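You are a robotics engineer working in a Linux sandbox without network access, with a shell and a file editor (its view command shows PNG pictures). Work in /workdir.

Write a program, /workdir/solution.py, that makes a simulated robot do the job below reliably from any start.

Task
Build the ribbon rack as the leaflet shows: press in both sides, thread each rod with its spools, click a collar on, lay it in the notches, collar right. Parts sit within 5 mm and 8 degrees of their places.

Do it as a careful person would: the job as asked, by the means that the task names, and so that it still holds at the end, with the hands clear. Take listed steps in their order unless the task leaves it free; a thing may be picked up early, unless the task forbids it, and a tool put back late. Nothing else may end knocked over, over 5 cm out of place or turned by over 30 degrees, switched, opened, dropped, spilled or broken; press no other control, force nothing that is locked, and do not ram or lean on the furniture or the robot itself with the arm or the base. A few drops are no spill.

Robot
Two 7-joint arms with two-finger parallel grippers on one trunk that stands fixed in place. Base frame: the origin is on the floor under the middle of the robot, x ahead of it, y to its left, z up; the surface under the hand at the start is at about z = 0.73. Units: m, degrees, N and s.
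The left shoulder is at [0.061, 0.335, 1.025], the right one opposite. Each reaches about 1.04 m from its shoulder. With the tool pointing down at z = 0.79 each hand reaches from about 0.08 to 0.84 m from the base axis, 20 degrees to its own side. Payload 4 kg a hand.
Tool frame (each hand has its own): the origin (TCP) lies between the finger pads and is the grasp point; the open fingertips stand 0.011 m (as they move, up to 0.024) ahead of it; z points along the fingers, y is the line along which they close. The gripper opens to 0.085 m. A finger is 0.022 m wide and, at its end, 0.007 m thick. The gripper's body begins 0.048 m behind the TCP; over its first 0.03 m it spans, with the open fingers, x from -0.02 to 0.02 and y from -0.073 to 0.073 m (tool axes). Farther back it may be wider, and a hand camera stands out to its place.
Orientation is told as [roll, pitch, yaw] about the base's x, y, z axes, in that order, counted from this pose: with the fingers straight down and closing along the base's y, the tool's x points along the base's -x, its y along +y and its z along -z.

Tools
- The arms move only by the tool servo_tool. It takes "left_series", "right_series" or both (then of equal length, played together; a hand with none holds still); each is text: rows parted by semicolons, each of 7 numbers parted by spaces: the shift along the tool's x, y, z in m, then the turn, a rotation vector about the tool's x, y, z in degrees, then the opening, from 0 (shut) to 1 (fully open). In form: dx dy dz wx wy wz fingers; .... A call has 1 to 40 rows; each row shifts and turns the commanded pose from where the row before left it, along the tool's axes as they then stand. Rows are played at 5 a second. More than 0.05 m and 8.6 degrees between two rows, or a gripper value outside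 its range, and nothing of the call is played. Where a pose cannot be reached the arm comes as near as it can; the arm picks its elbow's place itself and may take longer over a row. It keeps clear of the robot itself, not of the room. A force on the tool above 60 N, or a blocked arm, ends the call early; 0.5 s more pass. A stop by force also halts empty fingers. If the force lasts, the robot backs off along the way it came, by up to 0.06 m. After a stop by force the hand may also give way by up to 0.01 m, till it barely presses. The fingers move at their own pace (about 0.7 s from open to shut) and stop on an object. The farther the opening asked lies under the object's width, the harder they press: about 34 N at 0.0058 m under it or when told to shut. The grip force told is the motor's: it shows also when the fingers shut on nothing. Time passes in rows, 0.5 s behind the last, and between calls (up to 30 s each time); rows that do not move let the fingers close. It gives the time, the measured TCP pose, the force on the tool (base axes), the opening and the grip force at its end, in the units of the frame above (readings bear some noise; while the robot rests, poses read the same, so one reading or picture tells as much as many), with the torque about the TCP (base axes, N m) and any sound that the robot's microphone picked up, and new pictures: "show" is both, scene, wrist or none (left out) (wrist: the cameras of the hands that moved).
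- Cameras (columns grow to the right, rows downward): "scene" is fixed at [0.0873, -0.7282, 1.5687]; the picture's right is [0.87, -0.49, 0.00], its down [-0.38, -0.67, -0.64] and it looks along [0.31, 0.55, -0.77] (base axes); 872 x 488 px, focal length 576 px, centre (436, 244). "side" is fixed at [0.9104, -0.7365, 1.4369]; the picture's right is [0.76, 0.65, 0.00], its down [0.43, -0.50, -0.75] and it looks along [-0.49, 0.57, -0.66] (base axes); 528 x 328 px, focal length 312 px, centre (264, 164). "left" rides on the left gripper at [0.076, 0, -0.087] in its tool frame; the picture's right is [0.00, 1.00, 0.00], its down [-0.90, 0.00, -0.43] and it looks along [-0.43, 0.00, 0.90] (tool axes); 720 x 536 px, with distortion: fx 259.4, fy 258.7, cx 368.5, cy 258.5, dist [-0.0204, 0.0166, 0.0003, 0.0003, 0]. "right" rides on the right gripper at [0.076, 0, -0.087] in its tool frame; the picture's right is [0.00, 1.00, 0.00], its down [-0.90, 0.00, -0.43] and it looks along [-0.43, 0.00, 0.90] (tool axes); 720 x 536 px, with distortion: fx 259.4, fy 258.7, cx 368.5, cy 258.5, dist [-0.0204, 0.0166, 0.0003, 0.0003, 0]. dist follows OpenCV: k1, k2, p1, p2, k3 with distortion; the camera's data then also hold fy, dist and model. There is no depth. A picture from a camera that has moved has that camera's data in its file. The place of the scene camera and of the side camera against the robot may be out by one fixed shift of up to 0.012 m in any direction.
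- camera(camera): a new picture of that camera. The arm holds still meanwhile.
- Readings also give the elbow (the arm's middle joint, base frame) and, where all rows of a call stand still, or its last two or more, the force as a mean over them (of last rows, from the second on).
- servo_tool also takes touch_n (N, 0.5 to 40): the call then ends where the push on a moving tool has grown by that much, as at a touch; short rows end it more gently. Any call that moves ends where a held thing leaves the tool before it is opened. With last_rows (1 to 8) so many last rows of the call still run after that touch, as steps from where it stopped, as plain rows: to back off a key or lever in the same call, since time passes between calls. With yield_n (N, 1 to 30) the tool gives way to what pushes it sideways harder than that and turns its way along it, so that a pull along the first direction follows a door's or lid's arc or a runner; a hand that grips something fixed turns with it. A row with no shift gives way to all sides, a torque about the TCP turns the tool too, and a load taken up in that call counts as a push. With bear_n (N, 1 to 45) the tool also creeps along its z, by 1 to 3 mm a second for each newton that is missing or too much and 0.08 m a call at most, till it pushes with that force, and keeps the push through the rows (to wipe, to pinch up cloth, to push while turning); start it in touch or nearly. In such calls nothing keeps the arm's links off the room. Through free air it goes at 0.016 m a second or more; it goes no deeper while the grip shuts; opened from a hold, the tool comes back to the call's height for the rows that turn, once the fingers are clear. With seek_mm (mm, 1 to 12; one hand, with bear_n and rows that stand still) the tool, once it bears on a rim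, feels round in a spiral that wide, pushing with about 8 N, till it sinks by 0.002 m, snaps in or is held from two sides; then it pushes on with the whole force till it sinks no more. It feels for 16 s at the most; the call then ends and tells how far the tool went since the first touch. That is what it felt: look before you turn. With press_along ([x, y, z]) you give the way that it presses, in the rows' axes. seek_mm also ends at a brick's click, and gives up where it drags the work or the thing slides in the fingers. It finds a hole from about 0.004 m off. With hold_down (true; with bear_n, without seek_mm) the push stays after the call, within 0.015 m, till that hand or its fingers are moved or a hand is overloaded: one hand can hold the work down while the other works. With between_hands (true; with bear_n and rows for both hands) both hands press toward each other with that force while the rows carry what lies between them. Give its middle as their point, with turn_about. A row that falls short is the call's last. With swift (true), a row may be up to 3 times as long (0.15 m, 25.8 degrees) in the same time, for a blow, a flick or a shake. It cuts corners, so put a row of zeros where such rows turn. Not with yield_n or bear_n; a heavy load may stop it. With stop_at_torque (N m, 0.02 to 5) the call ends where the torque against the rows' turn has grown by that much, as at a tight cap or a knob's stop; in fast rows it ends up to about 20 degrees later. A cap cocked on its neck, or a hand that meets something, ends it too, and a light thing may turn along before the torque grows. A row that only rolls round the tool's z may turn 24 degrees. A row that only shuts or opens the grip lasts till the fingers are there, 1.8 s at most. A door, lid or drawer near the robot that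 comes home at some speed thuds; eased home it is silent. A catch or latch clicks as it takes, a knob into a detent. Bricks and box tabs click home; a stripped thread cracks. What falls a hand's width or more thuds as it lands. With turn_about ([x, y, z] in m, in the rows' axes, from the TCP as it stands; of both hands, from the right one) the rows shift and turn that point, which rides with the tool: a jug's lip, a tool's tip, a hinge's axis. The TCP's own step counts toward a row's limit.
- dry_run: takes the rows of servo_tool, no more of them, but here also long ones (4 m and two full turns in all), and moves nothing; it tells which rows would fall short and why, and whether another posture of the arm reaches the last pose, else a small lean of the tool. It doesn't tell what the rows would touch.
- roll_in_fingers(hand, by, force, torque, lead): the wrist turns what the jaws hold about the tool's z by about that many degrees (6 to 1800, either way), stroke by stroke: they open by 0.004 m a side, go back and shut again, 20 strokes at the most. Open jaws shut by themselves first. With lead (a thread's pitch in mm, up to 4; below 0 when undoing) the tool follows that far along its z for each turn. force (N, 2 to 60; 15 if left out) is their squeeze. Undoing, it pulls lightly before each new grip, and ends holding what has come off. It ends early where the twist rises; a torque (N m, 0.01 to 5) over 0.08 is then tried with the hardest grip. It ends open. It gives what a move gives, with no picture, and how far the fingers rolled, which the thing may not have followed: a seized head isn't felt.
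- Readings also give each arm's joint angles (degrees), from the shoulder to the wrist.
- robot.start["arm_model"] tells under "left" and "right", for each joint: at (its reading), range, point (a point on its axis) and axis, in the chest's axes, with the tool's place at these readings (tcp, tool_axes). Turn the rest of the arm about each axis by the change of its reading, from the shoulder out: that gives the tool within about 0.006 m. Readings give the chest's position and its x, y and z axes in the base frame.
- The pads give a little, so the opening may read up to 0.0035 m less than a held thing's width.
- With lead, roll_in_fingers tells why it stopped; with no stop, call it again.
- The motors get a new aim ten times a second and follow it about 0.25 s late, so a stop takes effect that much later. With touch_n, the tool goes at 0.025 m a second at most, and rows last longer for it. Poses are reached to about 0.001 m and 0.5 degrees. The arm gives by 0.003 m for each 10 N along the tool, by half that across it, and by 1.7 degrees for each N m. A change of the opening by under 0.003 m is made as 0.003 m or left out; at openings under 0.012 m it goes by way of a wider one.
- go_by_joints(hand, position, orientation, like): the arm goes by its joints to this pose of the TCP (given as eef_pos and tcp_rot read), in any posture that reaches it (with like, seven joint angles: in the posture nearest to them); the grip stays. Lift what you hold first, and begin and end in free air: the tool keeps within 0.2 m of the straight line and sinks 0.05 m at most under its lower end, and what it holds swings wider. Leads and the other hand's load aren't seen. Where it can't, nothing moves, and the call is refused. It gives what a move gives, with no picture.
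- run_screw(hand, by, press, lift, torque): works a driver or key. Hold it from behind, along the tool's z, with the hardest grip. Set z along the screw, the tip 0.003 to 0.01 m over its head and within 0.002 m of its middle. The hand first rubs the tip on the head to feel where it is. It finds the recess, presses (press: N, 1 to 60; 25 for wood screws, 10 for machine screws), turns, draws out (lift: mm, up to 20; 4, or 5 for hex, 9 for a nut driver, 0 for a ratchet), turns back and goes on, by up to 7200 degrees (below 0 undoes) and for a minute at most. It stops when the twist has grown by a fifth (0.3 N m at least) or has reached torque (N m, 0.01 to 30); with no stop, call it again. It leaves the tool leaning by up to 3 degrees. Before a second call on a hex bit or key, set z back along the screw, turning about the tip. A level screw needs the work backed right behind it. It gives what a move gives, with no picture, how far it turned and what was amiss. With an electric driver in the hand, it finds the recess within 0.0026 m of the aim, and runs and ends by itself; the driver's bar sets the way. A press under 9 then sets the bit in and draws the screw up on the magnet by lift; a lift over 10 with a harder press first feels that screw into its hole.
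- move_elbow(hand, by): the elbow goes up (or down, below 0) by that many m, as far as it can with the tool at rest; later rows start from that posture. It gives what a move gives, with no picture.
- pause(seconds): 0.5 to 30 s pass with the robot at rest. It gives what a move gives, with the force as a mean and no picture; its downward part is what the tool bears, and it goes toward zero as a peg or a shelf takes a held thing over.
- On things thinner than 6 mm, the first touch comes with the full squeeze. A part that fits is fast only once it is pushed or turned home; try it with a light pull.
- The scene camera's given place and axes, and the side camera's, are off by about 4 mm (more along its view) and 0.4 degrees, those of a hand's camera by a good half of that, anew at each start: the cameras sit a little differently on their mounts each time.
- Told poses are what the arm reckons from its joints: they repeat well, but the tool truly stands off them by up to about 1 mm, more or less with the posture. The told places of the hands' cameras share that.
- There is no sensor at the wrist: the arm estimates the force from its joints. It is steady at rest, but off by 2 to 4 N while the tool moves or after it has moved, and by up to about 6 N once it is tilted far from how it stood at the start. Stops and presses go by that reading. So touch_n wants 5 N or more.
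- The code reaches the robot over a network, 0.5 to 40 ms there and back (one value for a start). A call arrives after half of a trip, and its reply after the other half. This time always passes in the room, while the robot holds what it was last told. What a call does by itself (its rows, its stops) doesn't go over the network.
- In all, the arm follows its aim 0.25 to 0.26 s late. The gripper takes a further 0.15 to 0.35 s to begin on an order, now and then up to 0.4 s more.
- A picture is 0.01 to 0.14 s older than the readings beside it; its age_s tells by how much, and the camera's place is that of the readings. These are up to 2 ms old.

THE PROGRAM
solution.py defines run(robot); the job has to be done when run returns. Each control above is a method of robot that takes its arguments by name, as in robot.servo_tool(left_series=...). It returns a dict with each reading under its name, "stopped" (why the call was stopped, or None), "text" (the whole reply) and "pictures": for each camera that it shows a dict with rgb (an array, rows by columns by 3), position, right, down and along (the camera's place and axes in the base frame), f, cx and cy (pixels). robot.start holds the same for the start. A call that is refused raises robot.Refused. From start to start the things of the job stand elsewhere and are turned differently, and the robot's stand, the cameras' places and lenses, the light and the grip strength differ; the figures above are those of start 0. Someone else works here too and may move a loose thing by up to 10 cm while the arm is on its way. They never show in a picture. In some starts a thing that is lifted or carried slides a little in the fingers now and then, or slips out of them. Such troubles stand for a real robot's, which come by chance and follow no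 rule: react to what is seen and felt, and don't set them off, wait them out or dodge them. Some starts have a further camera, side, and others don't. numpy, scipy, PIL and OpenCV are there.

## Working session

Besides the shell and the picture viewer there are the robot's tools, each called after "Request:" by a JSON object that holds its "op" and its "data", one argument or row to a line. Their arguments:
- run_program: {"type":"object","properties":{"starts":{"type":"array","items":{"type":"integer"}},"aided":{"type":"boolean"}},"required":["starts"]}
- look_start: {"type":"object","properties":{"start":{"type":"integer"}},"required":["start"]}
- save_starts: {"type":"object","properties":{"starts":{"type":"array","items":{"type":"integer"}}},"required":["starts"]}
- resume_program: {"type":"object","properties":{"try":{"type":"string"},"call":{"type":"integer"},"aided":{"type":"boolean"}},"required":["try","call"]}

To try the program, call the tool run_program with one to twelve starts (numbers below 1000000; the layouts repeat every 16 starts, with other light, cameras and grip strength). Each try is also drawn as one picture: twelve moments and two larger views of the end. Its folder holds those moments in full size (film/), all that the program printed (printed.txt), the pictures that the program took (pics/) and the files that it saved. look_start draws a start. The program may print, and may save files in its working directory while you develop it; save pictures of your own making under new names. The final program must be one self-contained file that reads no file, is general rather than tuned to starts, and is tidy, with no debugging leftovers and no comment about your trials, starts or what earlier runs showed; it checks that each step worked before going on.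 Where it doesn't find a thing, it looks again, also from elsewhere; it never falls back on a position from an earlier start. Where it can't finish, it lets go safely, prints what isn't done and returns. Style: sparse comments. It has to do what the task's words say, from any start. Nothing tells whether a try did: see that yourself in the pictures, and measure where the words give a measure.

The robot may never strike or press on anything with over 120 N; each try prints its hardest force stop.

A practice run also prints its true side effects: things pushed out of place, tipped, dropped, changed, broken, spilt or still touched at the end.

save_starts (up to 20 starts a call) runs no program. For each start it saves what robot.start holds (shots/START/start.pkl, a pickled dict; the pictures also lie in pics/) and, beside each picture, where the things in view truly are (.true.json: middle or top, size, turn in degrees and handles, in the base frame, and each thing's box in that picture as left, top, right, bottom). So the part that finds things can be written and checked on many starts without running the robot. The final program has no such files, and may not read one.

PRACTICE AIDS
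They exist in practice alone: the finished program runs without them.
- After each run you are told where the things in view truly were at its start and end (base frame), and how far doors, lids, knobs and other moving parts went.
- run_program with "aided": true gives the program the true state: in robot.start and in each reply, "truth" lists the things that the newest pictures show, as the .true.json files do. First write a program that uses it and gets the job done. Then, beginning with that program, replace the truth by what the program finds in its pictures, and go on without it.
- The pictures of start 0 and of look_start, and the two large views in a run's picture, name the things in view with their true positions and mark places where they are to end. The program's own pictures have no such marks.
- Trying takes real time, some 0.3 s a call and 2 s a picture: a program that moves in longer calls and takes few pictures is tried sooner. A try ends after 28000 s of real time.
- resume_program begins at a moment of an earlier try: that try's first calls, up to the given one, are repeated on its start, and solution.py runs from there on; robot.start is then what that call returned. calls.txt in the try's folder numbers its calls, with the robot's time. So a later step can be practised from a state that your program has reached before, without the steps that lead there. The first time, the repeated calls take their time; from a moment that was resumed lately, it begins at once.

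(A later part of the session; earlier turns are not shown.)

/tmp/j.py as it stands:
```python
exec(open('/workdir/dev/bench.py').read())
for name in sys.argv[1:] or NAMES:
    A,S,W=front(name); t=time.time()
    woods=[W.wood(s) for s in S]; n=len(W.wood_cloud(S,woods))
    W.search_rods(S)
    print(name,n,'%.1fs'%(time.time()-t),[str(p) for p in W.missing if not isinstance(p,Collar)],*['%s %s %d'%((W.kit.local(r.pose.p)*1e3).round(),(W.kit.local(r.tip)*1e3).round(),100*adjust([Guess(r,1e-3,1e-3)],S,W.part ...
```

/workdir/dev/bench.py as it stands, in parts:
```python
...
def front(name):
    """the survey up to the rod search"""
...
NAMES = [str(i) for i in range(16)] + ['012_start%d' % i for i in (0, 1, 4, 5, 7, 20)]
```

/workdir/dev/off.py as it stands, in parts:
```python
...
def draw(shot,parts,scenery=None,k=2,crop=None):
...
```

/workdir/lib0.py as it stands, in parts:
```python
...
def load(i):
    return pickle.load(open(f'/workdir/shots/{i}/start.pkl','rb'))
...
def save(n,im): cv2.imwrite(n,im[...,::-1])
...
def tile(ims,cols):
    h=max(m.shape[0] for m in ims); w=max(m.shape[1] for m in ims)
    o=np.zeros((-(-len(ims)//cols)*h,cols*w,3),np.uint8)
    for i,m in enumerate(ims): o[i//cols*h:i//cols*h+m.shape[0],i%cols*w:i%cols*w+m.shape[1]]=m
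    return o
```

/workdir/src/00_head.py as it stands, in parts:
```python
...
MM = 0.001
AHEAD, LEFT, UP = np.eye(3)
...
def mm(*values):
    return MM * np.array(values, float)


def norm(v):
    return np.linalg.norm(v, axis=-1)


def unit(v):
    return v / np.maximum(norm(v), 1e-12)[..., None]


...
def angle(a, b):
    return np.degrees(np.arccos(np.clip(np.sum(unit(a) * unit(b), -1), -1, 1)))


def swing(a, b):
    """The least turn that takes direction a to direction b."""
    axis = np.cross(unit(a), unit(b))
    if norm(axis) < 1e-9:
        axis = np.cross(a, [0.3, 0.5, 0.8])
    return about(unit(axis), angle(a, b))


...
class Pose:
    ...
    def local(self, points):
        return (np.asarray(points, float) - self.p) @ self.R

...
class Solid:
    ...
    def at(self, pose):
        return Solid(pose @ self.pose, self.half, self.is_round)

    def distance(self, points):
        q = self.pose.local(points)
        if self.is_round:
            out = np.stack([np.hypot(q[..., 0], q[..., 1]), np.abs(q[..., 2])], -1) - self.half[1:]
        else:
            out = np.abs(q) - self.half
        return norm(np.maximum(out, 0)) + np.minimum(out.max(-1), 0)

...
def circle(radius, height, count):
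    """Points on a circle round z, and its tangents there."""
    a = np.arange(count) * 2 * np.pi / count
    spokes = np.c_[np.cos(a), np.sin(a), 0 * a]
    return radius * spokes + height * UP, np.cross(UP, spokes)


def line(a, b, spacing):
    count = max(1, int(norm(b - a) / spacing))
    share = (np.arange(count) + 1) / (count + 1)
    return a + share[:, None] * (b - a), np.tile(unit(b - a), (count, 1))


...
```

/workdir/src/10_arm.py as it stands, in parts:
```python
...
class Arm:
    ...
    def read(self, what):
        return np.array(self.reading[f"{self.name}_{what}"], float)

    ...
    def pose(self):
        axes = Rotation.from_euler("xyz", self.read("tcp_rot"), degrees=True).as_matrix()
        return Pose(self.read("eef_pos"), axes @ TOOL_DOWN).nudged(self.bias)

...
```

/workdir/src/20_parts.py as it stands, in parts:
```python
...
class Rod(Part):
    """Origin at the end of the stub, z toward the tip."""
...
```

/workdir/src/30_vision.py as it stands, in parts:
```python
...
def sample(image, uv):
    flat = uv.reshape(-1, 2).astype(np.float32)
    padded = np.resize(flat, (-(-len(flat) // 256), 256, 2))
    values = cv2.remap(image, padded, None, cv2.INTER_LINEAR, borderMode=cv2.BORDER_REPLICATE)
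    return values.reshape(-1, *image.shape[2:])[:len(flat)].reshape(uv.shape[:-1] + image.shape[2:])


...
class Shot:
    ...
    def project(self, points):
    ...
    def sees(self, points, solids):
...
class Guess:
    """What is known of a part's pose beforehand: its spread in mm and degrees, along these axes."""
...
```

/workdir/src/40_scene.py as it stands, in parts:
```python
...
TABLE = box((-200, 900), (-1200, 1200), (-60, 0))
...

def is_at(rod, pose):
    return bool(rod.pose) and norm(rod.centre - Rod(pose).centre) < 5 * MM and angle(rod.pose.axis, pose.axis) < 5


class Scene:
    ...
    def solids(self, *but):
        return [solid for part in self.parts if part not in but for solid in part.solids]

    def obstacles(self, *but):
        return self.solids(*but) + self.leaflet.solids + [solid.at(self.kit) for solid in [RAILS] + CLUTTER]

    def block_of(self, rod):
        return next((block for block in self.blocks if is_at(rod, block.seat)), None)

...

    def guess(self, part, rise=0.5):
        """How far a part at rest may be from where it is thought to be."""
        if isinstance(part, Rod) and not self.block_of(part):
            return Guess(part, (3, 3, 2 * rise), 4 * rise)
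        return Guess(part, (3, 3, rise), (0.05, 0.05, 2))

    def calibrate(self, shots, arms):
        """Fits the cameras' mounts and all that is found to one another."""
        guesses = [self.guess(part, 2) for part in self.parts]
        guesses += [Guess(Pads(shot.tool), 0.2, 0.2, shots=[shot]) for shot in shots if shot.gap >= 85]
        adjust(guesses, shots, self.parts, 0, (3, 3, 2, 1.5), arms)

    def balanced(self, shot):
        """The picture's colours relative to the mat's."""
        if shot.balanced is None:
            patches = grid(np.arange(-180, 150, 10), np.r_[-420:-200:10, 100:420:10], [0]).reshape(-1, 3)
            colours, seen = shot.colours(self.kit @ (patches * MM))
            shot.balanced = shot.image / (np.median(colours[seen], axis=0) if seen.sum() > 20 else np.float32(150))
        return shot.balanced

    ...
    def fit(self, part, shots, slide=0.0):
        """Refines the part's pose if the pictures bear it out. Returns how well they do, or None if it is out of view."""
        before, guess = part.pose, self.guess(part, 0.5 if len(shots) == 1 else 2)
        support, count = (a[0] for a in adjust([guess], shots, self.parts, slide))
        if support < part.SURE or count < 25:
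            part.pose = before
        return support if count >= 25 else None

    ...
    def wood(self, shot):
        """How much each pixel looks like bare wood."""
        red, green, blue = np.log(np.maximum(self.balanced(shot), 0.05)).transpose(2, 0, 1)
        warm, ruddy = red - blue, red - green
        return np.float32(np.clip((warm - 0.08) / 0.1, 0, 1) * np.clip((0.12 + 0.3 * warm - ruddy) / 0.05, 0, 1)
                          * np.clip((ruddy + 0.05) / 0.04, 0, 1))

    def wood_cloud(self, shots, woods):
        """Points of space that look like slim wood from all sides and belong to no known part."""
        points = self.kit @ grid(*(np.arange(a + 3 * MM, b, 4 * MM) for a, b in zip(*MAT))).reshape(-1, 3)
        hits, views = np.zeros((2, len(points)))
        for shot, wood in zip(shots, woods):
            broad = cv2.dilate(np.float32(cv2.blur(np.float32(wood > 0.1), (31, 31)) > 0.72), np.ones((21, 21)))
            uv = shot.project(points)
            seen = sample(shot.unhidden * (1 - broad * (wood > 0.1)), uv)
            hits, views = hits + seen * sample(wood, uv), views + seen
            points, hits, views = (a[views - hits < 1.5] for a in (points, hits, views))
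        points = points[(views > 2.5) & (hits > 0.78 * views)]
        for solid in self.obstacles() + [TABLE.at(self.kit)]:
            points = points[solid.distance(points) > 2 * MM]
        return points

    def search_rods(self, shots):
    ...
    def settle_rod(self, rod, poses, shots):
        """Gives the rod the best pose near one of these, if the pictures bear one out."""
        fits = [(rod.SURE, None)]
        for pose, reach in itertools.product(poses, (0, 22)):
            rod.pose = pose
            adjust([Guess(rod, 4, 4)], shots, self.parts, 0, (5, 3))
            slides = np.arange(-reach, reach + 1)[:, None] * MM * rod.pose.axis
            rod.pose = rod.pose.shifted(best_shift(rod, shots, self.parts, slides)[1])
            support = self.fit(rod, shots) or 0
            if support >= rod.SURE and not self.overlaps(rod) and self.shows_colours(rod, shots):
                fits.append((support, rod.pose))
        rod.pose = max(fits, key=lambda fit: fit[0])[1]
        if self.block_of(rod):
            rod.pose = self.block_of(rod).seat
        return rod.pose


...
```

View /workdir/v/x.png

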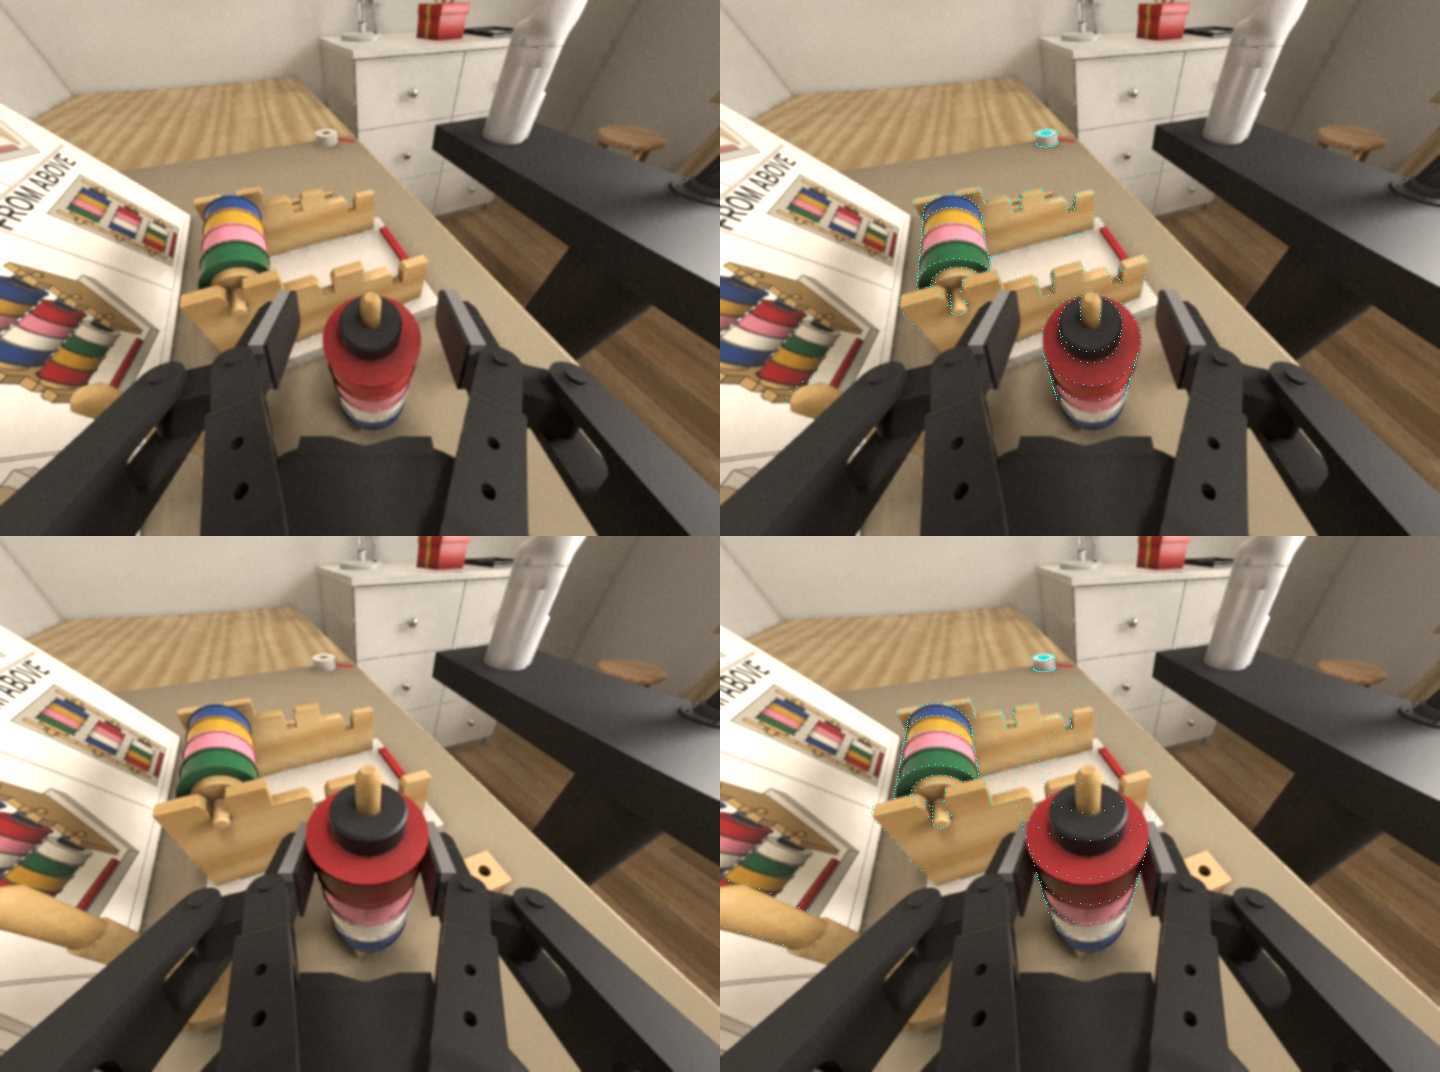

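```bash
cd /workdir && for r in 0 1 5 7 4; do echo == $r; grep -B4 -A1 "TROUBLE" runs/012_start$r/log.txt | grep -v "look_again\|LOOK_AGAIN\|review\|search" | cut -c1-200 | head -24; done
```

```text
== 0
  86.9   shot 16 right bias [ 0.4 -0.5 -0.2] j [ -23.   11.  -59.  122.  -22.   23. -101.]
  90.1   shot 17 right bias [ 0.7 -0.6 -0.5] j [-31.  52. -53.  81.   3.  64. -98.]
--
 127.0   shot 24 left bias [-0.9  0.6 -0.6] j [  2.  39.  16.  97. -59.  78. 137.]
 130.2   shot 25 left bias [-1.5  0.2  0.2] j [-34.  47.  38.  48. -38. 100.  36.]
--
 159.4   shot 32 right bias [ 0.8 -0.4 -0.4] j [  8.   6. -43. 118. -35.  36. -77.]
 163.0   shot 33 right bias [ 0.3 -0.4 -0.7] j [-25.  57. -47.  70.   6.  73. -98.]
--
 204.9   shot 40 left bias [-0.8 -0.1  0.3] j [-50.  46.  76.  77. -66. 100. -99.]
 210.3   shot 41 left bias [-1.5  0.5  0.3] j [-41.  53.  52.  46. -50.  99.  36.]
--
 239.9   shot 48 right bias [ 0.6 -0.7 -0.1] j [-103.  -14. -141.  119.  -15.   23.  -98.]
 243.5   shot 49 right bias [ 0.4 -0.6 -0.5] j [-172.  -52. -145.   62.   59.  104. -129.]
--
 276.7   SWING left [-151.  -50.  132.   61.  -14.   88.   97.] [-23.  55.   0.  17. -13. 111.   1.]
 286.1   shot 57 left bias [-1.3  0.3  0.3] j [-23.  52.   2.  37. -14.  95.   5.]
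--
 837.8   press True
 839.3 LAY rod
 839.3   TAKE rod [ -5.4 135.8  75.6] 1.52 left az70 tilt69 cam-0.9 in part [ 3.9 10.6 74.1] open 66
 842.2   SWING left [-14.  49. -60.  56.  41.  93.  30.] [ -7.  48.   0.  79. -66.  88. -51.]
 842.2 TROUBLE lay the left arm was stopped
== 1
 200.5   fit green spool 96/79 moved [-2.5  0.8 -0. ] tilt 0.0
 213.0   shot 23 right bias [ 0.1  1.  -0.6] j [ -84.  -36. -151.   97.  -28.   50.  102.]
 213.0   fit rod 28/25 moved [0. 0. 0.] tilt 0.0
 213.0   measure az168 tilt37 cam+0.6 hold [0.1 0.2 0.3] [0.  0.1 0. ] gap 50.0 supports 91/70 91/70 88/70 90/70 43/85 42/86 28/25
 213.0 TROUBLE thread the rod is not where it should be
 213.0 THREAD rod
--
 527.9   shot 58 right bias [-0.4  0.6 -0.8] j [-117.  -58. -105.   90.   90.   97. -122.]
 527.9   fit rod 91/47 moved [ 0.4 -0.2 -0.2] tilt 0.0
 527.9 THREAD rod
 527.9   TAKE red spool [182.8 321.7  13.1] 0.47 right az210 tilt38 cam+0.6 in part [-2.1 -1.2 10.2] open 66
 531.9 TROUBLE thread the right arm fell short
--
 571.6 THREAD rod
 571.6   TAKE red spool [ -36.3 -259.9   10.7] 0.34 left az169 tilt38 cam+0.6 in part [-3.6  0.6 11.7] open 66
 574.8   SWING left [-175.  -60.   89.   61.   57.  111.  -92.] [-73.  51.   0.  31.  34.  80. -63.]
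 574.8 TROUBLE thread the left arm was stopped
--
 675.8   TAKE rod [ -7.6 136.4  76. ] 1.20 left az95 tilt70 cam-0.9 in part [ 0.  11.3 74.1] open 66
 684.8   shot 82 left bias [ 1.1 -0.6 -0.4] j [-130.  -73.  120.  120.  -34.   22.  -48.]
 684.8   fit rod 63/245 moved [ 1.8 -2.5  0.7] tilt 0.1
 694.6   SWING left [-127.  -59.  112.  120.  -39.   30.  -58.] [-72.  43.   0.  89.  65.  76. 151.]
 694.6 TROUBLE lay the left arm was stopped
 694.6 LAY rod
== 5
 532.4   TAKE rod [ -6.  136.3  76.5] 1.53 left az60 tilt69 cam+0.9 in part [ 5.6  9.8 74.1] open 66
 537.5   shot 56 left bias [-0.8  1.1 -0.7] j [  4.  76. -31.  50. -35.  86. 119.]
 537.5   fit rod 78/213 moved [ 0.4 -0.5  0.3] tilt 0.0
 548.1   SWING left [  4.  67. -32.  49. -37.  90. 111.] [-67.  58.   0.  55.  64.  79.  -9.]
 548.1 TROUBLE lay the left arm was stopped
 548.1 LAY rod
 548.1 TROUBLE lay there is no way to put the rod in its place
 548.1 PUT_AWAY <<run_path>.Arm object at 0x7fe65f5eaf90>
--
 588.0   TAKE rod [ -5.3 135.5  76.3] 1.78 left az100 tilt70 cam-0.9 in part [-2.  11.1 74.1] open 66
 597.7   shot 67 left bias [-0.8  1.   0.1] j [-10.  54.   6. 104. -99.  69. -24.]
 597.7   fit rod 63/245 moved [0.2 0.3 0.5] tilt 0.0
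 608.4   SWING left [-10.  40.   6. 103. -91.  68. -40.] [-68.  59.   0.  59.  73.  81. 160.]
 608.4 TROUBLE lay the left arm was stopped
 608.4 PUT_AWAY <<run_path>.Arm object at 0x7fe65f5eaf90>
--
 654.7   TAKE rod [ -5.7 135.1  76.3] 2.38 left az60 tilt70 cam+0.9 in part [ 5.6  9.8 74.1] open 66
 665.5   shot 78 left bias [-0.9  1.1 -0.5] j [-10.  73.   8.  50. -68. 100. 130.]
 665.5   fit rod 73/238 moved [-0.5  0.7 -0. ] tilt 0.0
 675.4   SWING left [-10.  64.   8.  50. -68. 105. 122.] [-66.  58.   0.  55.  64.  79.  -9.]
 675.4 TROUBLE lay the left arm was stopped
 675.4 PUT_AWAY <<run_path>.Arm object at 0x7fe65f5eaf90>
--
 725.0   TAKE rod [ -6.1 135.4  76.5] 2.48 left az90 tilt70 cam-0.9 in part [-0.  11.3 74.1] open 66
== 7
 357.4 THREAD rod
 357.4   TAKE blue spool [-89.7 309.   11.1] 0.16 right az279 tilt37 cam+0.6 in part [ 0.5 -3.  10.9] open 66
 362.0   shot 38 right bias [-0.1  0.2 -0.5] j [ 40.  69. -22.  45.  15.  45. -64.]
 362.0   fit blue spool 98/79 moved [-0.8 -0.  -0.1] tilt 0.0
 371.3 TROUBLE thread the blue spool was missed
--
 576.2   TAKE rod [ -6.2 135.8  76.1] 0.97 left az89 tilt69 cam-0.9 in part [ 0.  11.3 74.1] open 66
 583.6   shot 62 left bias [ 0.6 -0.6 -0. ] j [ 14.  59.   6.  87. -67.  87. -31.]
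 583.6   fit rod 63/273 moved [ 0.3 -1.4  1. ] tilt 0.0
 593.8   SWING left [ 13.  47.   7.  87. -67.  92. -42.] [-57.  36.   0. 100.  77.  64. 150.]
 593.8 TROUBLE lay the left arm was stopped
 593.8 LAY rod
 595.4   SWING left [ 13.  41.   7.  83. -66.  96. -51.] [ -34.   65.    0.    0.   20.  125. -114.]
 595.4 TROUBLE lay the left arm was stopped
 595.4 PUT_AWAY <<run_path>.Arm object at 0x7f9a427f2f90>
--
 848.3   TAKE rod [ 93.  136.2  75.8] 1.42 left az90 tilt69 cam-0.9 in part [-0.  11.3 74.1] open 66
 855.2   shot 92 left bias [ 0.8 -0.8  0.1] j [ 18.  68.  -8.  63. -60.  84. -49.]
 855.2   fit rod 68/275 moved [ 1.4 -1.9  1.1] tilt 0.0
 865.5   SWING left [ 18.  57.  -9.  61. -59.  89. -61.] [-61.  30.   0. 100.  62.  65. 164.]
 865.5 TROUBLE lay the left arm was stopped
 865.5 LAY rod
 865.5 TROUBLE lay there is no way to put the rod in its place
 865.5 PUT_AWAY <<run_path>.Arm object at 0x7f9a427f2f90>
== 4
 467.4   TAKE rod [ -5.5 135.4  75.8] 1.30 left az120 tilt69 cam-0.9 in part [-5.6  9.8 74.1] open 66
 474.5   shot 51 left bias [ 0.8 -0.4 -0.2] j [  19.   53.  -22.  123. -115.   52.    2.]
 474.5   fit rod 53/271 moved [ 2.  -1.3  1.1] tilt 0.1
 485.0   SWING left [  23.   36.  -28.  121. -104.   46.  -22.] [-64.  48.   0.  85.  79.  74. 147.]
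 485.0 TROUBLE lay the left arm was stopped
 485.0 LAY rod
 491.0 TROUBLE lay the left arm fell short
 491.0 PUT_AWAY <<run_path>.Arm object at 0x7fdcec1f2f90>
--
 551.9   TAKE rod [ -5.  134.5  76.6] 1.72 left az67 tilt69 cam+0.9 in part [ 3.9 10.6 74.1] open 66
 562.3   shot 62 left bias [ 1.3  0.3 -0.6] j [  5.  68.  -4.  63. -55.  93. 135.]
 562.3   fit rod 75/196 moved [ 0.3 -0.1 -0.3] tilt 0.1
 572.6   SWING left [  5.  58.  -5.  63. -56.  98. 127.] [-60.  45.   0.  75.  59.  69.  -6.]
 572.6 TROUBLE lay the left arm was stopped
 572.6 PUT_AWAY <<run_path>.Arm object at 0x7fdcec1f2f90>
--
 612.9   TAKE rod [ -5.1 134.1  76.7] 2.18 left az65 tilt69 cam-0.9 in part [ 3.9 10.6 74.1] open 66
 622.9   shot 73 left bias [ 1.  -0.1 -0.1] j [ -3.  69.  14.  60. -67. 104. -41.]
 622.9   fit rod 66/245 moved [-0.1 -1.1  0.2] tilt 0.1
 632.9   SWING left [ -1.  59.   9.  59. -65. 107. -51.] [-62.  45.   0.  80.  69.  70. 161.]
 632.9 TROUBLE lay the left arm was stopped
 632.9 PUT_AWAY <<run_path>.Arm object at 0x7fdcec1f2f90>
```

```bash
cd /workdir && python3 - <<'E'
import re
def sub(f, a, b, n=1):
    s=open(f).read(); assert s.count(a)>=1, (f,a); open(f,'w').write(s.replace(a,b) if n==0 else s.replace(a,b,n))
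f='src/40_scene.py'
sub(f,'''def is_at(rod, pose):
    return bool(rod.pose) and norm(rod.centre - Rod(pose).centre) < 5 * MM and angle(rod.pose.axis, pose.axis) < 5
''','''def is_at(rod, pose):
    return bool(rod.pose) and norm(rod.pose.p - pose.p) < 5 * MM and angle(rod.pose.axis, pose.axis) < 5
''')
sub(f,'''    def guess(self, part, rise=0.5):
        """How far a part at rest may be from where it is thought to be."""
        if isinstance(part, Rod) and not self.block_of(part):
            return Guess(part, (3, 3, 2 * rise), 4 * rise)
        return Guess(part, (3, 3, rise), (0.05, 0.05, 2))
''','''    def guess(self, part, shots):
        """How far a part at rest may move in a fit; one picture tells little of heights and tilts."""
        rise = 2 if len(shots) > 1 else 0.5
        if isinstance(part, Rod) and (len(shots) > 1 or not self.block_of(part)):
            return Guess(part, (3, 3, 2 * rise), 4 * rise)
        return Guess(part, (3, 3, rise), (0.05, 0.05, 2))
''')
sub(f,"self.guess(part, 2) for part in self.parts]","self.guess(part, shots) for part in self.parts]")
sub(f,"self.guess(part, 0.5 if len(shots) == 1 else 2)","self.guess(part, shots)")
sub(f,'''            broad = cv2.dilate(np.float32(cv2.blur(np.float32(wood > 0.1), (31, 31)) > 0.72), np.ones((21, 21)))
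''','''            broad = cv2.dilate(np.float32(cv2.blur(np.float32(wood > 0.1), (71, 71)) > 0.72), np.ones((51, 51)))
''')
sub(f,'''        for solid in self.obstacles() + [TABLE.at(self.kit)]:
            points = points[solid.distance(points) > 2 * MM]
        return points
''','''        for solid in self.obstacles() + [TABLE.at(self.kit)]:
            points = points[solid.distance(points) > 2 * MM]
        return points[self.leaflet.solids[0].distance(points) > 16 * MM]
''')
sub(f,'''        rod.pose = max(fits, key=lambda fit: fit[0])[1]
        if self.block_of(rod):
            rod.pose = self.block_of(rod).seat
        return rod.pose
''','''        rod.pose = max(fits, key=lambda fit: fit[0])[1]
        return rod.pose
''')
E
export OMP_NUM_THREADS=1 OPENBLAS_NUM_THREADS=1; (python3 /tmp/j.py 0 1 2 3 4 5 6 7 8 9 10 > /tmp/o1 &  python3 /tmp/j.py 11 12 13 14 15 012_start{0,1,4,5,7,20} > /tmp/o2; wait); cat /tmp/o1 /tmp/o2
```

```text
0 5969 5.9s [] [ 74. 136.   2.] [ -5. 136. 123.] 68 [ -5. 135.   4.] [-14. 135. 149.] 70 [-70. 132.  -0.] [-70. 132. 145.] 74
1 4181 9.1s [] [ -6. 135.   3.] [ -7. 135. 148.] 76 [114. 145.   3.] [209. 144. 113.] 69 [-74. 130.  -0.] [-75. 130. 145.] 76
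2 3902 5.6s [] [-107.  157.   14.] [-102.  300.   38.] 75 [ 94. 135.   4.] [ 94. 135. 149.] 68 [ 20. 138.  20.] [151. 200.   5.] 71
3 4580 7.2s [] [ 58. 130.  21.] [-69. 198.   5.] 62 [ -6. 135.   3.] [ -7. 134. 148.] 65 [-140.  115.    0.] [-140.  114.  145.] 77
4 5337 5.6s [] [ 94. 135.   3.] [ 94. 135. 148.] 62 [ -6. 136.   3.] [ -7. 135. 148.] 67 [-106.  135.    3.] [-107.  136.  148.] 70
5 5073 5.8s [] [ -6. 135.   3.] [ -6. 135. 148.] 77 [-77. 118.  19.] [66. 99.  5.] 70 [ 95. 135.   3.] [ 94. 135. 148.] 74
6 4536 8.7s [] [101. 119.  24.] [100. -26.  27.] 74 [-95. 175.  20.] [ 49. 185.   4.] 69 [ -6. 135.   4.] [ -6. 133. 149.] 63
7 4868 5.9s [] [ 94. 135.   4.] [ 94. 135. 149.] 72 [-28.  99.  20.] [-172.   96.    4.] 72 [-106.  135.    4.] [-106.  135.  149.] 70
8 4817 5.9s [] [ 94. 135.   3.] [ 94. 135. 148.] 71 [-79. 126.  16.] [58. 78. 23.] 77 [ -6. 135.   3.] [ -6. 135. 148.] 69
9 4205 5.6s [] [-134.  168.   22.] [-96. 306.  -0.] 68 [ 80. 163.  21.] [-61. 195.   6.] 68 [ -6. 135.   4.] [ -6. 134. 149.] 64
10 5359 5.9s [] [ 58. 127.  20.] [-82.  91.   5.] 67 [ -6. 136.   3.] [ -7. 136. 148.] 74 [-106.  135.    4.] [-106.  135.  149.] 62
11 5825 5.9s ['red spool'] [ -6. 135.   3.] [ -6. 135. 148.] 75 [ 61. 140.  -0.] [ 61. 140. 145.] 74 [-106.  135.    4.] [-107.  136.  149.] 75
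12 6178 5.7s [] [ 93. 135.   4.] [ 93. 135. 149.] 72 [ 30. 145.  19.] [151.  67.   3.] 72 [-107.  135.    2.] [-107.  135.  147.] 75
13 6041 7.2s ['pink spool'] [ -6. 135.   3.] [ -7. 135. 148.] 74 [ 94. 135.   5.] [ 93. 134. 150.] 71 [-64. 118.  -0.] [-65. 118. 144.] 76
14 4987 6.7s [] [-74. 124.  14.] [15. 13. 39.] 69 [ -7. 135.   4.] [ -7. 135. 149.] 66 [ 71. 103.  14.] [-71. 115.  42.] 68
15 5505 5.5s [] [ 94. 135.   4.] [ 93. 135. 149.] 69 [ 20. 102.  17.] [162.  73.  26.] 69 [-85. 175.  20.] [ 59. 187.   6.] 71
012_start0 4374 5.8s [] [-70. 132.   0.] [-70. 132. 145.] 71 [ -5. 135.   5.] [-15. 135. 150.] 70 [ 74. 136.   2.] [ -5. 137. 124.] 74
012_start1 3142 9.9s ['rod'] [ -6. 135.   4.] [ -6. 135. 149.] 76 [-74. 130.  -0.] [-74. 130. 145.] 76
012_start4 5395 6.8s [] [ -6. 135.   4.] [ -6. 135. 149.] 77 [ 94. 135.   4.] [ 94. 135. 149.] 71 [-106.  135.    4.] [-105.  135.  149.] 75
012_start5 4799 6.2s [] [ -6. 135.   4.] [ -5. 136. 149.] 74 [-77. 118.  20.] [66. 99.  5.] 73 [ 94. 135.   4.] [ 95. 136. 149.] 68
012_start7 8632 6.8s [] [ 94. 135.   4.] [ 94. 135. 149.] 70 [-28.  99.  20.] [-172.   96.    5.] 75 [-106.  135.    4.] [-106.  136.  149.] 73
012_start20 4457 7.1s [] [ -6. 135.   3.] [ -6. 135. 148.] 75 [ 94. 135.   4.] [ 94. 134. 149.] 63 [-106.  135.    4.] [-105.  134.  149.] 63
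```

```bash
cd /workdir && cat > /tmp/i.py <<'E'
exec(open('/workdir/dev/bench.py').read())
ims=[]
for name in ('012_start1','012_start7','0','13'):
    A,S,W=front(name)
    woods=[W.wood(s) for s in S]; c=W.kit.local(W.wood_cloud(S,woods))*1e3
    im=np.zeros((500,1040,3),np.uint8)
    for p in c[np.argsort(c[:,2])]: cv2.circle(im,(int(520-p[1]),int(280-p[0])),2,(255,int(255-p[2]*1.4),int(p[2]*1.4)),-1)
    ims.append(im)
save('v/x.png',tile(ims,2))
E
export OMP_NUM_THREADS=1 OPENBLAS_NUM_THREADS=1; python3 /tmp/i.py
```

```text
(no output)
```

View /workdir/v/x.png

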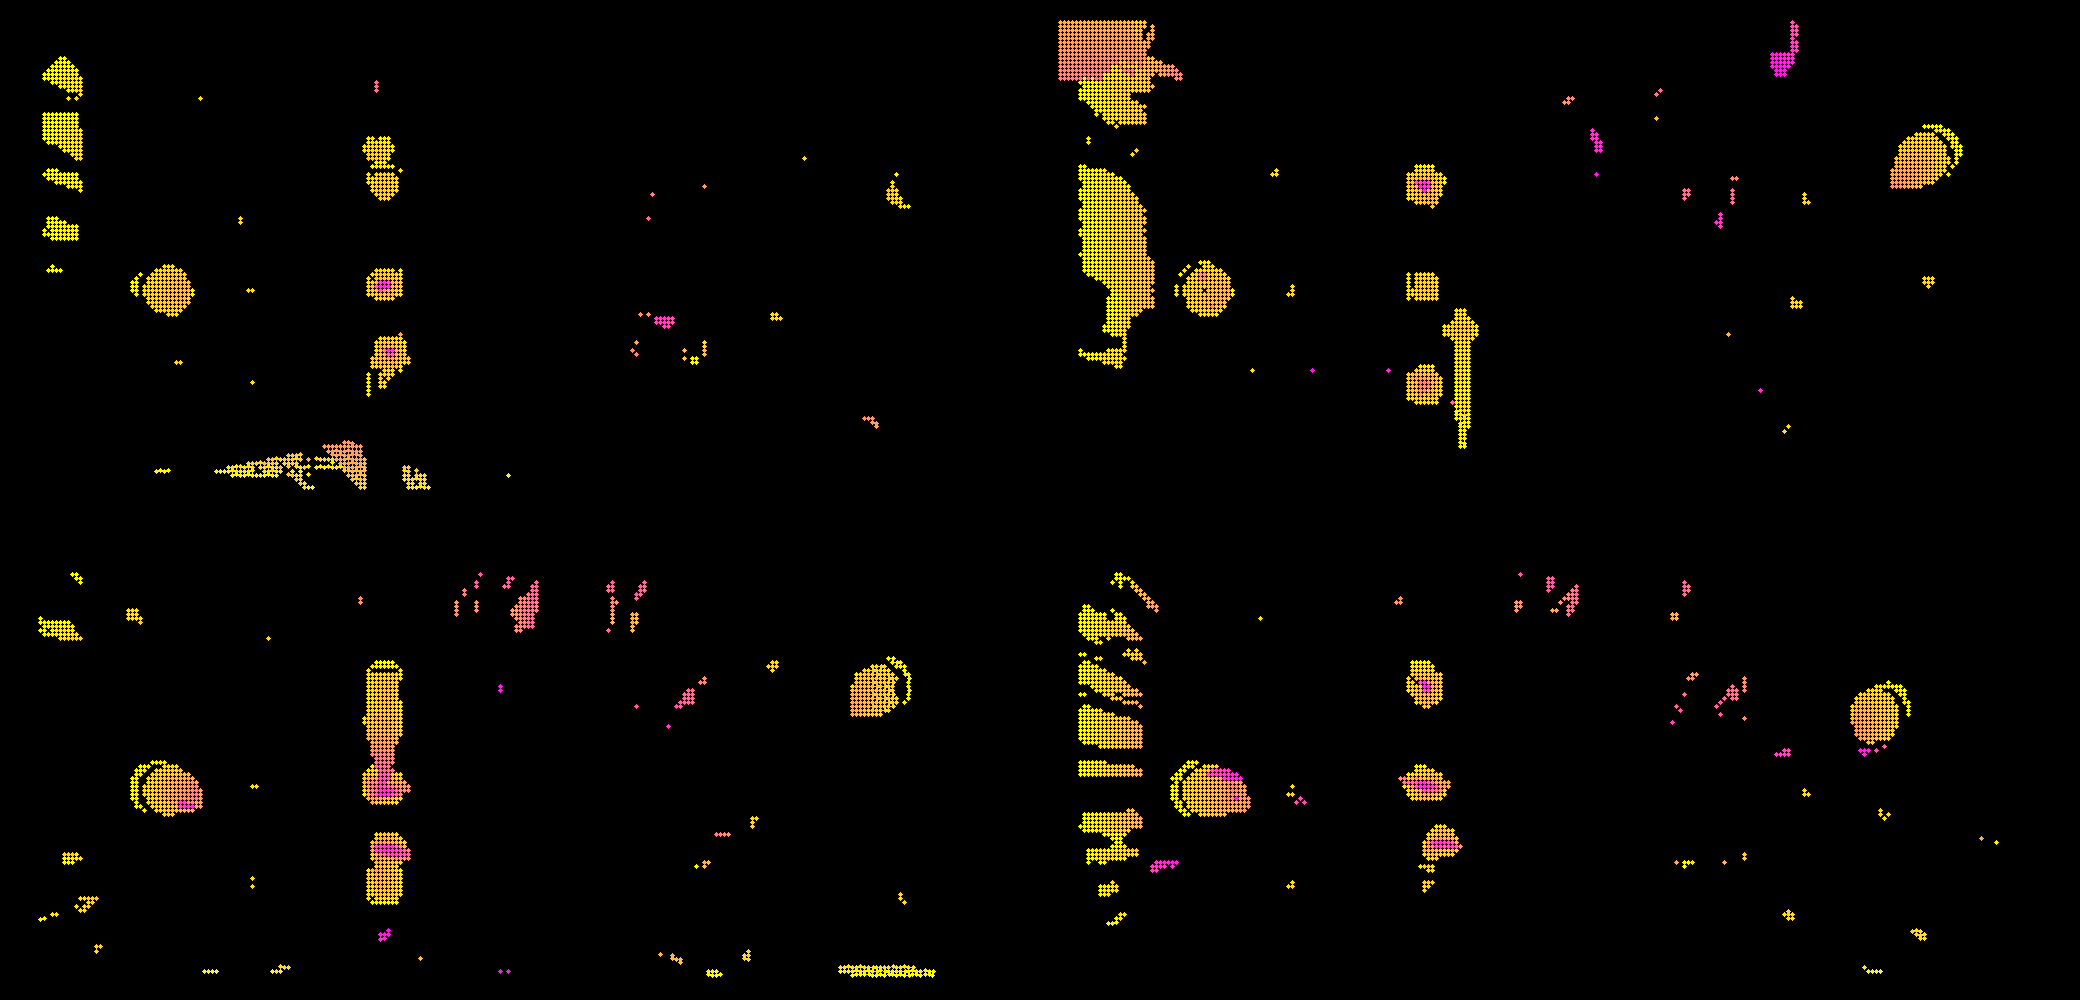

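```bash
cd /workdir && cat > /tmp/i.py <<'E'
exec(open('/workdir/dev/bench.py').read())
A,S,W=front('012_start1')
foot,tip=W.kit@mm(114,145,3),W.kit@mm(209,144,113)
P=np.linspace(foot,tip,10); r=Rod(Pose(foot,swing(UP,tip-foot))); ims=[]
for shot in S:
    wood=W.wood(shot)
    broad = cv2.dilate(np.float32(cv2.blur(np.float32(wood > 0.1), (71, 71)) > 0.72), np.ones((51, 51)))
    uv=shot.project(P); print(sample(shot.unhidden,uv).round(1),sample(wood,uv).round(1),sample(broad,uv).round(1))
    if sample(shot.unhidden,uv).any():
        ims.append(draw(shot,[r],k=2,crop=(r.centre,130))); shot.image=np.dstack([wood*255]*3); ims.append(draw(shot,[],k=2,crop=(r.centre,130)))
save('v/x.png',tile(ims,6))
E
export OMP_NUM_THREADS=1 OPENBLAS_NUM_THREADS=1; python3 /tmp/i.py
```

```text
[1. 1. 1. 1. 1. 1. 1. 1. 1. 1.] [1.  1.  0.7 0.5 0.6 0.5 0.6 1.  1.  0. ] [0. 0. 0. 0. 0. 0. 0. 0. 0. 0.]
[1. 1. 1. 1. 1. 1. 1. 1. 1. 1.] [1.  1.  1.  0.9 1.  1.  0.9 1.  1.  0. ] [0. 0. 0. 0. 0. 0. 0. 0. 0. 0.]
[0. 0. 0. 0. 0. 0. 0. 0. 0. 0.] [0. 0. 0. 0. 0. 0. 0. 0. 0. 0.] [0. 0. 0. 0. 0. 0. 0. 0. 0. 0.]
[0. 0. 0. 0. 0. 0. 0. 0. 0. 0.] [0. 0. 0. 0. 0. 1. 0. 0. 0. 0.] [0. 0. 0. 0. 0. 0. 0. 0. 0. 0.]
[1. 1. 1. 1. 1. 1. 1. 1. 1. 1.] [1.  1.  1.  0.7 0.7 0.7 0.7 0.7 1.  0. ] [0. 0. 0. 0. 0. 0. 0. 0. 0. 0.]
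[1. 1. 1. 1. 1. 1. 1. 1. 1. 1.] [1.  1.  1.  0.8 0.8 0.8 0.9 1.  1.  0. ] [0. 0. 0. 0. 0. 0. 0. 0. 0. 0.]
[1. 1. 1. 1. 1. 1. 1. 1. 1. 1.] [1.  1.  1.  0.4 0.4 0.4 0.4 0.3 1.  0. ] [0. 0. 0. 0. 0. 0. 0. 0. 0. 0.]
[1. 1. 1. 1. 1. 1. 1. 1. 0. 0.] [1.  0.1 1.  0.5 0.5 0.6 0.6 0.6 1.  0. ] [0. 0. 0. 0. 0. 0. 0. 0. 0. 0.]
[1. 1. 1. 1. 1. 1. 0. 0. 0. 0.] [0.6 0.  0.2 0.  0.  0.  0.  0.  0.  0. ] [0. 0. 0. 0. 0. 0. 0. 0. 0. 0.]
[1. 1. 1. 1. 1. 1. 1. 1. 1. 0.] [0.  1.  0.3 0.2 0.1 0.1 0.  1.  1.  0.9] [0. 0. 0. 0. 0. 0. 0. 0. 0. 0.]
```

View /workdir/v/x.png

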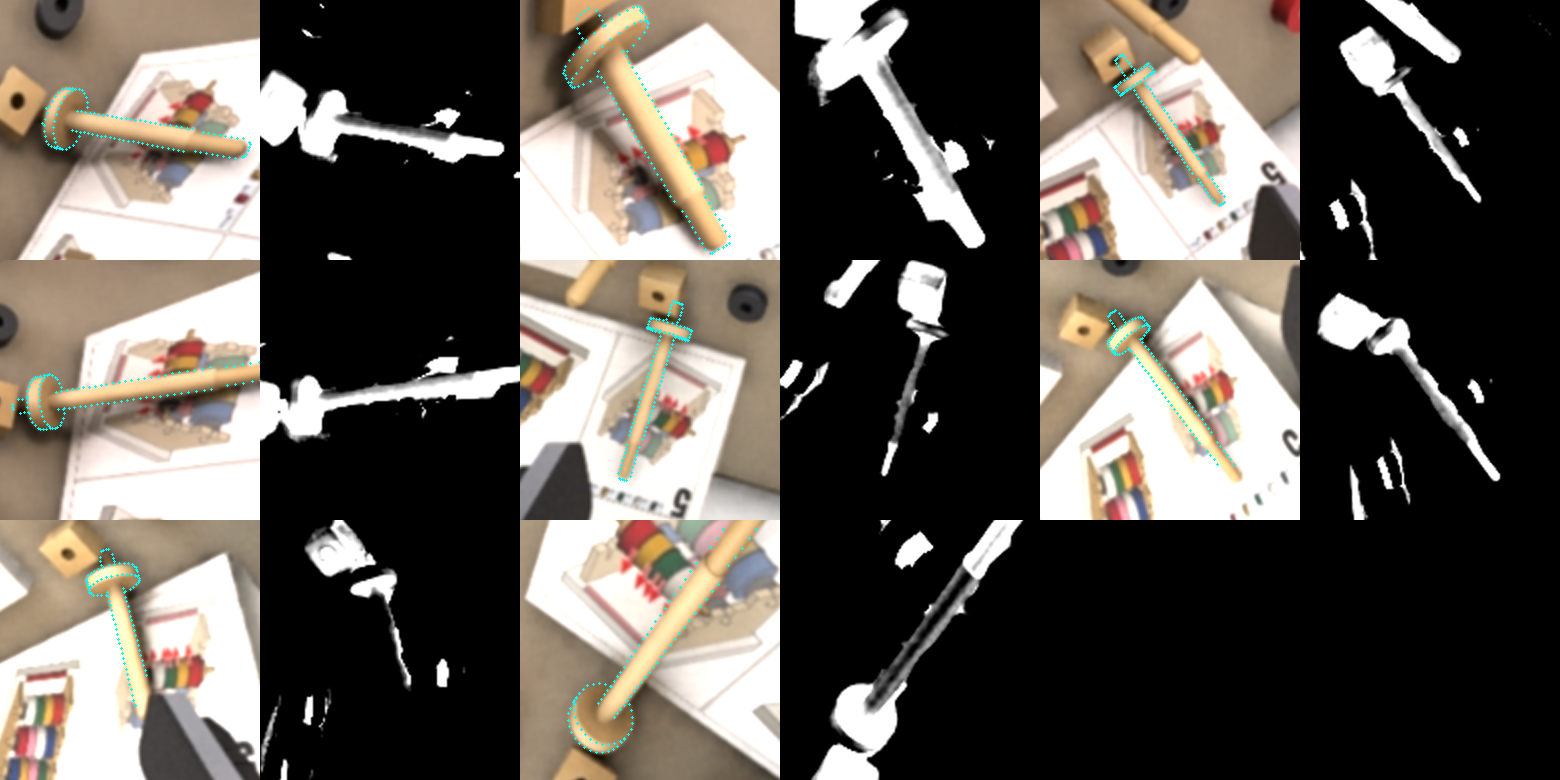

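```bash
cd /workdir && cat > /tmp/i.py <<'E'
exec(open('/workdir/dev/bench.py').read())
A,S,W=front('012_start1')
foot,tip=W.kit@mm(114,145,3),W.kit@mm(209,144,113)
P=np.linspace(foot,tip,10)
for n,shot in enumerate(S):
    uv=shot.project(P); raw=pickle.load(open('runs/012_start1/s%03d.pkl'%n,'rb'))['pic']['rgb']
    if sample(shot.unhidden,uv).any():
        b=np.log(sample(W.balanced(shot),uv[[4,5,8]])); print(sample(raw,uv[[4,5,8]]).tolist(),'mat',(raw.astype(float)/W.balanced(shot)).reshape(-1,3)[::97].mean(0).round(), 'warm',b[:,0]-b[:,2],'ruddy',b[:,0]-b[:,1],'bright',b[:,0])
# statistics of all known rods and of the surroundings
R=[];O=[]
for name in NAMES:
    A,S,W=front(name); f='/tmp/R_%s.pkl'%name
    if os.path.exists(f): W.rods=pickle.load(open(f,'rb'))
    else:
        W.search_rods(S)
        if name=='012_start1': W.rods[2].pose=Pose(foot,swing(UP,tip-foot)); W.fit(W.rods[2],S,3*MM)
        pickle.dump(W.rods,open(f,'wb'))
    for s in S:
        for r in W.rods:
            P=r.pose@(np.arange(35,140,5)[:,None]*MM*UP); side=unit(np.cross(r.pose.axis,r.centre-s.pose.p))
            for off,L in ((0,R),(2.5,R),(-2.5,R),(10,O),(-10,O)):
                Q=P+off*MM*side; seen=s.sees(Q,W.solids(r)); L+=list(np.log(np.maximum(sample(W.balanced(s),s.project(Q))[seen],.05))) if seen.any() else []
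pickle.dump((np.array(R),np.array(O)),open('/tmp/RO.pkl','wb'))
im=np.zeros((2,600,800,3),np.uint8)
for c,L in (((90,90,255),O),((255,200,0),R)):
    for b in L:
        cv2.circle(im[0],(int(200+500*(b[0]-b[2])),int(300-1000*(b[0]-b[1]))),0,c); cv2.circle(im[1],(int(200+500*(b[0]-b[2])),int(300-250*b[0])),0,c)
for m in im:
    for x in (0,.1,.2,.4,.6): cv2.line(m,(int(200+500*x),0),(int(200+500*x),600),(70,70,70))
    cv2.line(m,(0,300),(800,300),(70,70,70))
save('v/x.png',tile(list(im),2))
E
export OMP_NUM_THREADS=1 OPENBLAS_NUM_THREADS=1; python3 /tmp/i.py
```

```text
[[191, 158, 116], [193, 158, 118], [187, 148, 104]] mat [117.  98.  82.] warm [0.14 0.13 0.23] ruddy [0.02 0.03 0.06] bright [0.49 0.49 0.46]
[[201, 163, 118], [199, 162, 117], [188, 147, 101]] mat [104.  88.  73.] warm [0.18 0.18 0.27] ruddy [0.04 0.03 0.07] bright [0.65 0.64 0.58]
[[196, 161, 118], [198, 163, 119], [181, 144, 101]] mat [120. 101.  83.] warm [0.15 0.15 0.21] ruddy [0.03 0.03 0.06] bright [0.47 0.49 0.38]
[[194, 159, 116], [196, 160, 117], [183, 144, 99]] mat [126. 107.  89.] warm [0.16 0.16 0.26] ruddy [0.04 0.04 0.08] bright [0.43 0.44 0.36]
[[196, 166, 122], [197, 166, 123], [176, 144, 100]] mat [123. 107.  86.] warm [0.12 0.12 0.21] ruddy [0.02 0.03 0.06] bright [0.45 0.45 0.33]
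[[199, 170, 126], [201, 168, 125], [181, 148, 101]] mat [119. 104.  86.] warm [0.13 0.14 0.25] ruddy [0.03 0.04 0.07] bright [0.5  0.52 0.41]
[[219, 185, 138], [210, 177, 132], [49, 47, 46]] mat [131. 111.  87.] warm [ 0.05  0.06 -0.34] ruddy [ 0.    0.01 -0.12] bright [ 0.5   0.46 -0.99]
[[223, 190, 145], [221, 187, 143], [203, 168, 119]] mat [126. 109.  89.] warm [0.09 0.09 0.19] ruddy [0.02 0.02 0.05] bright [0.56 0.55 0.47]
```

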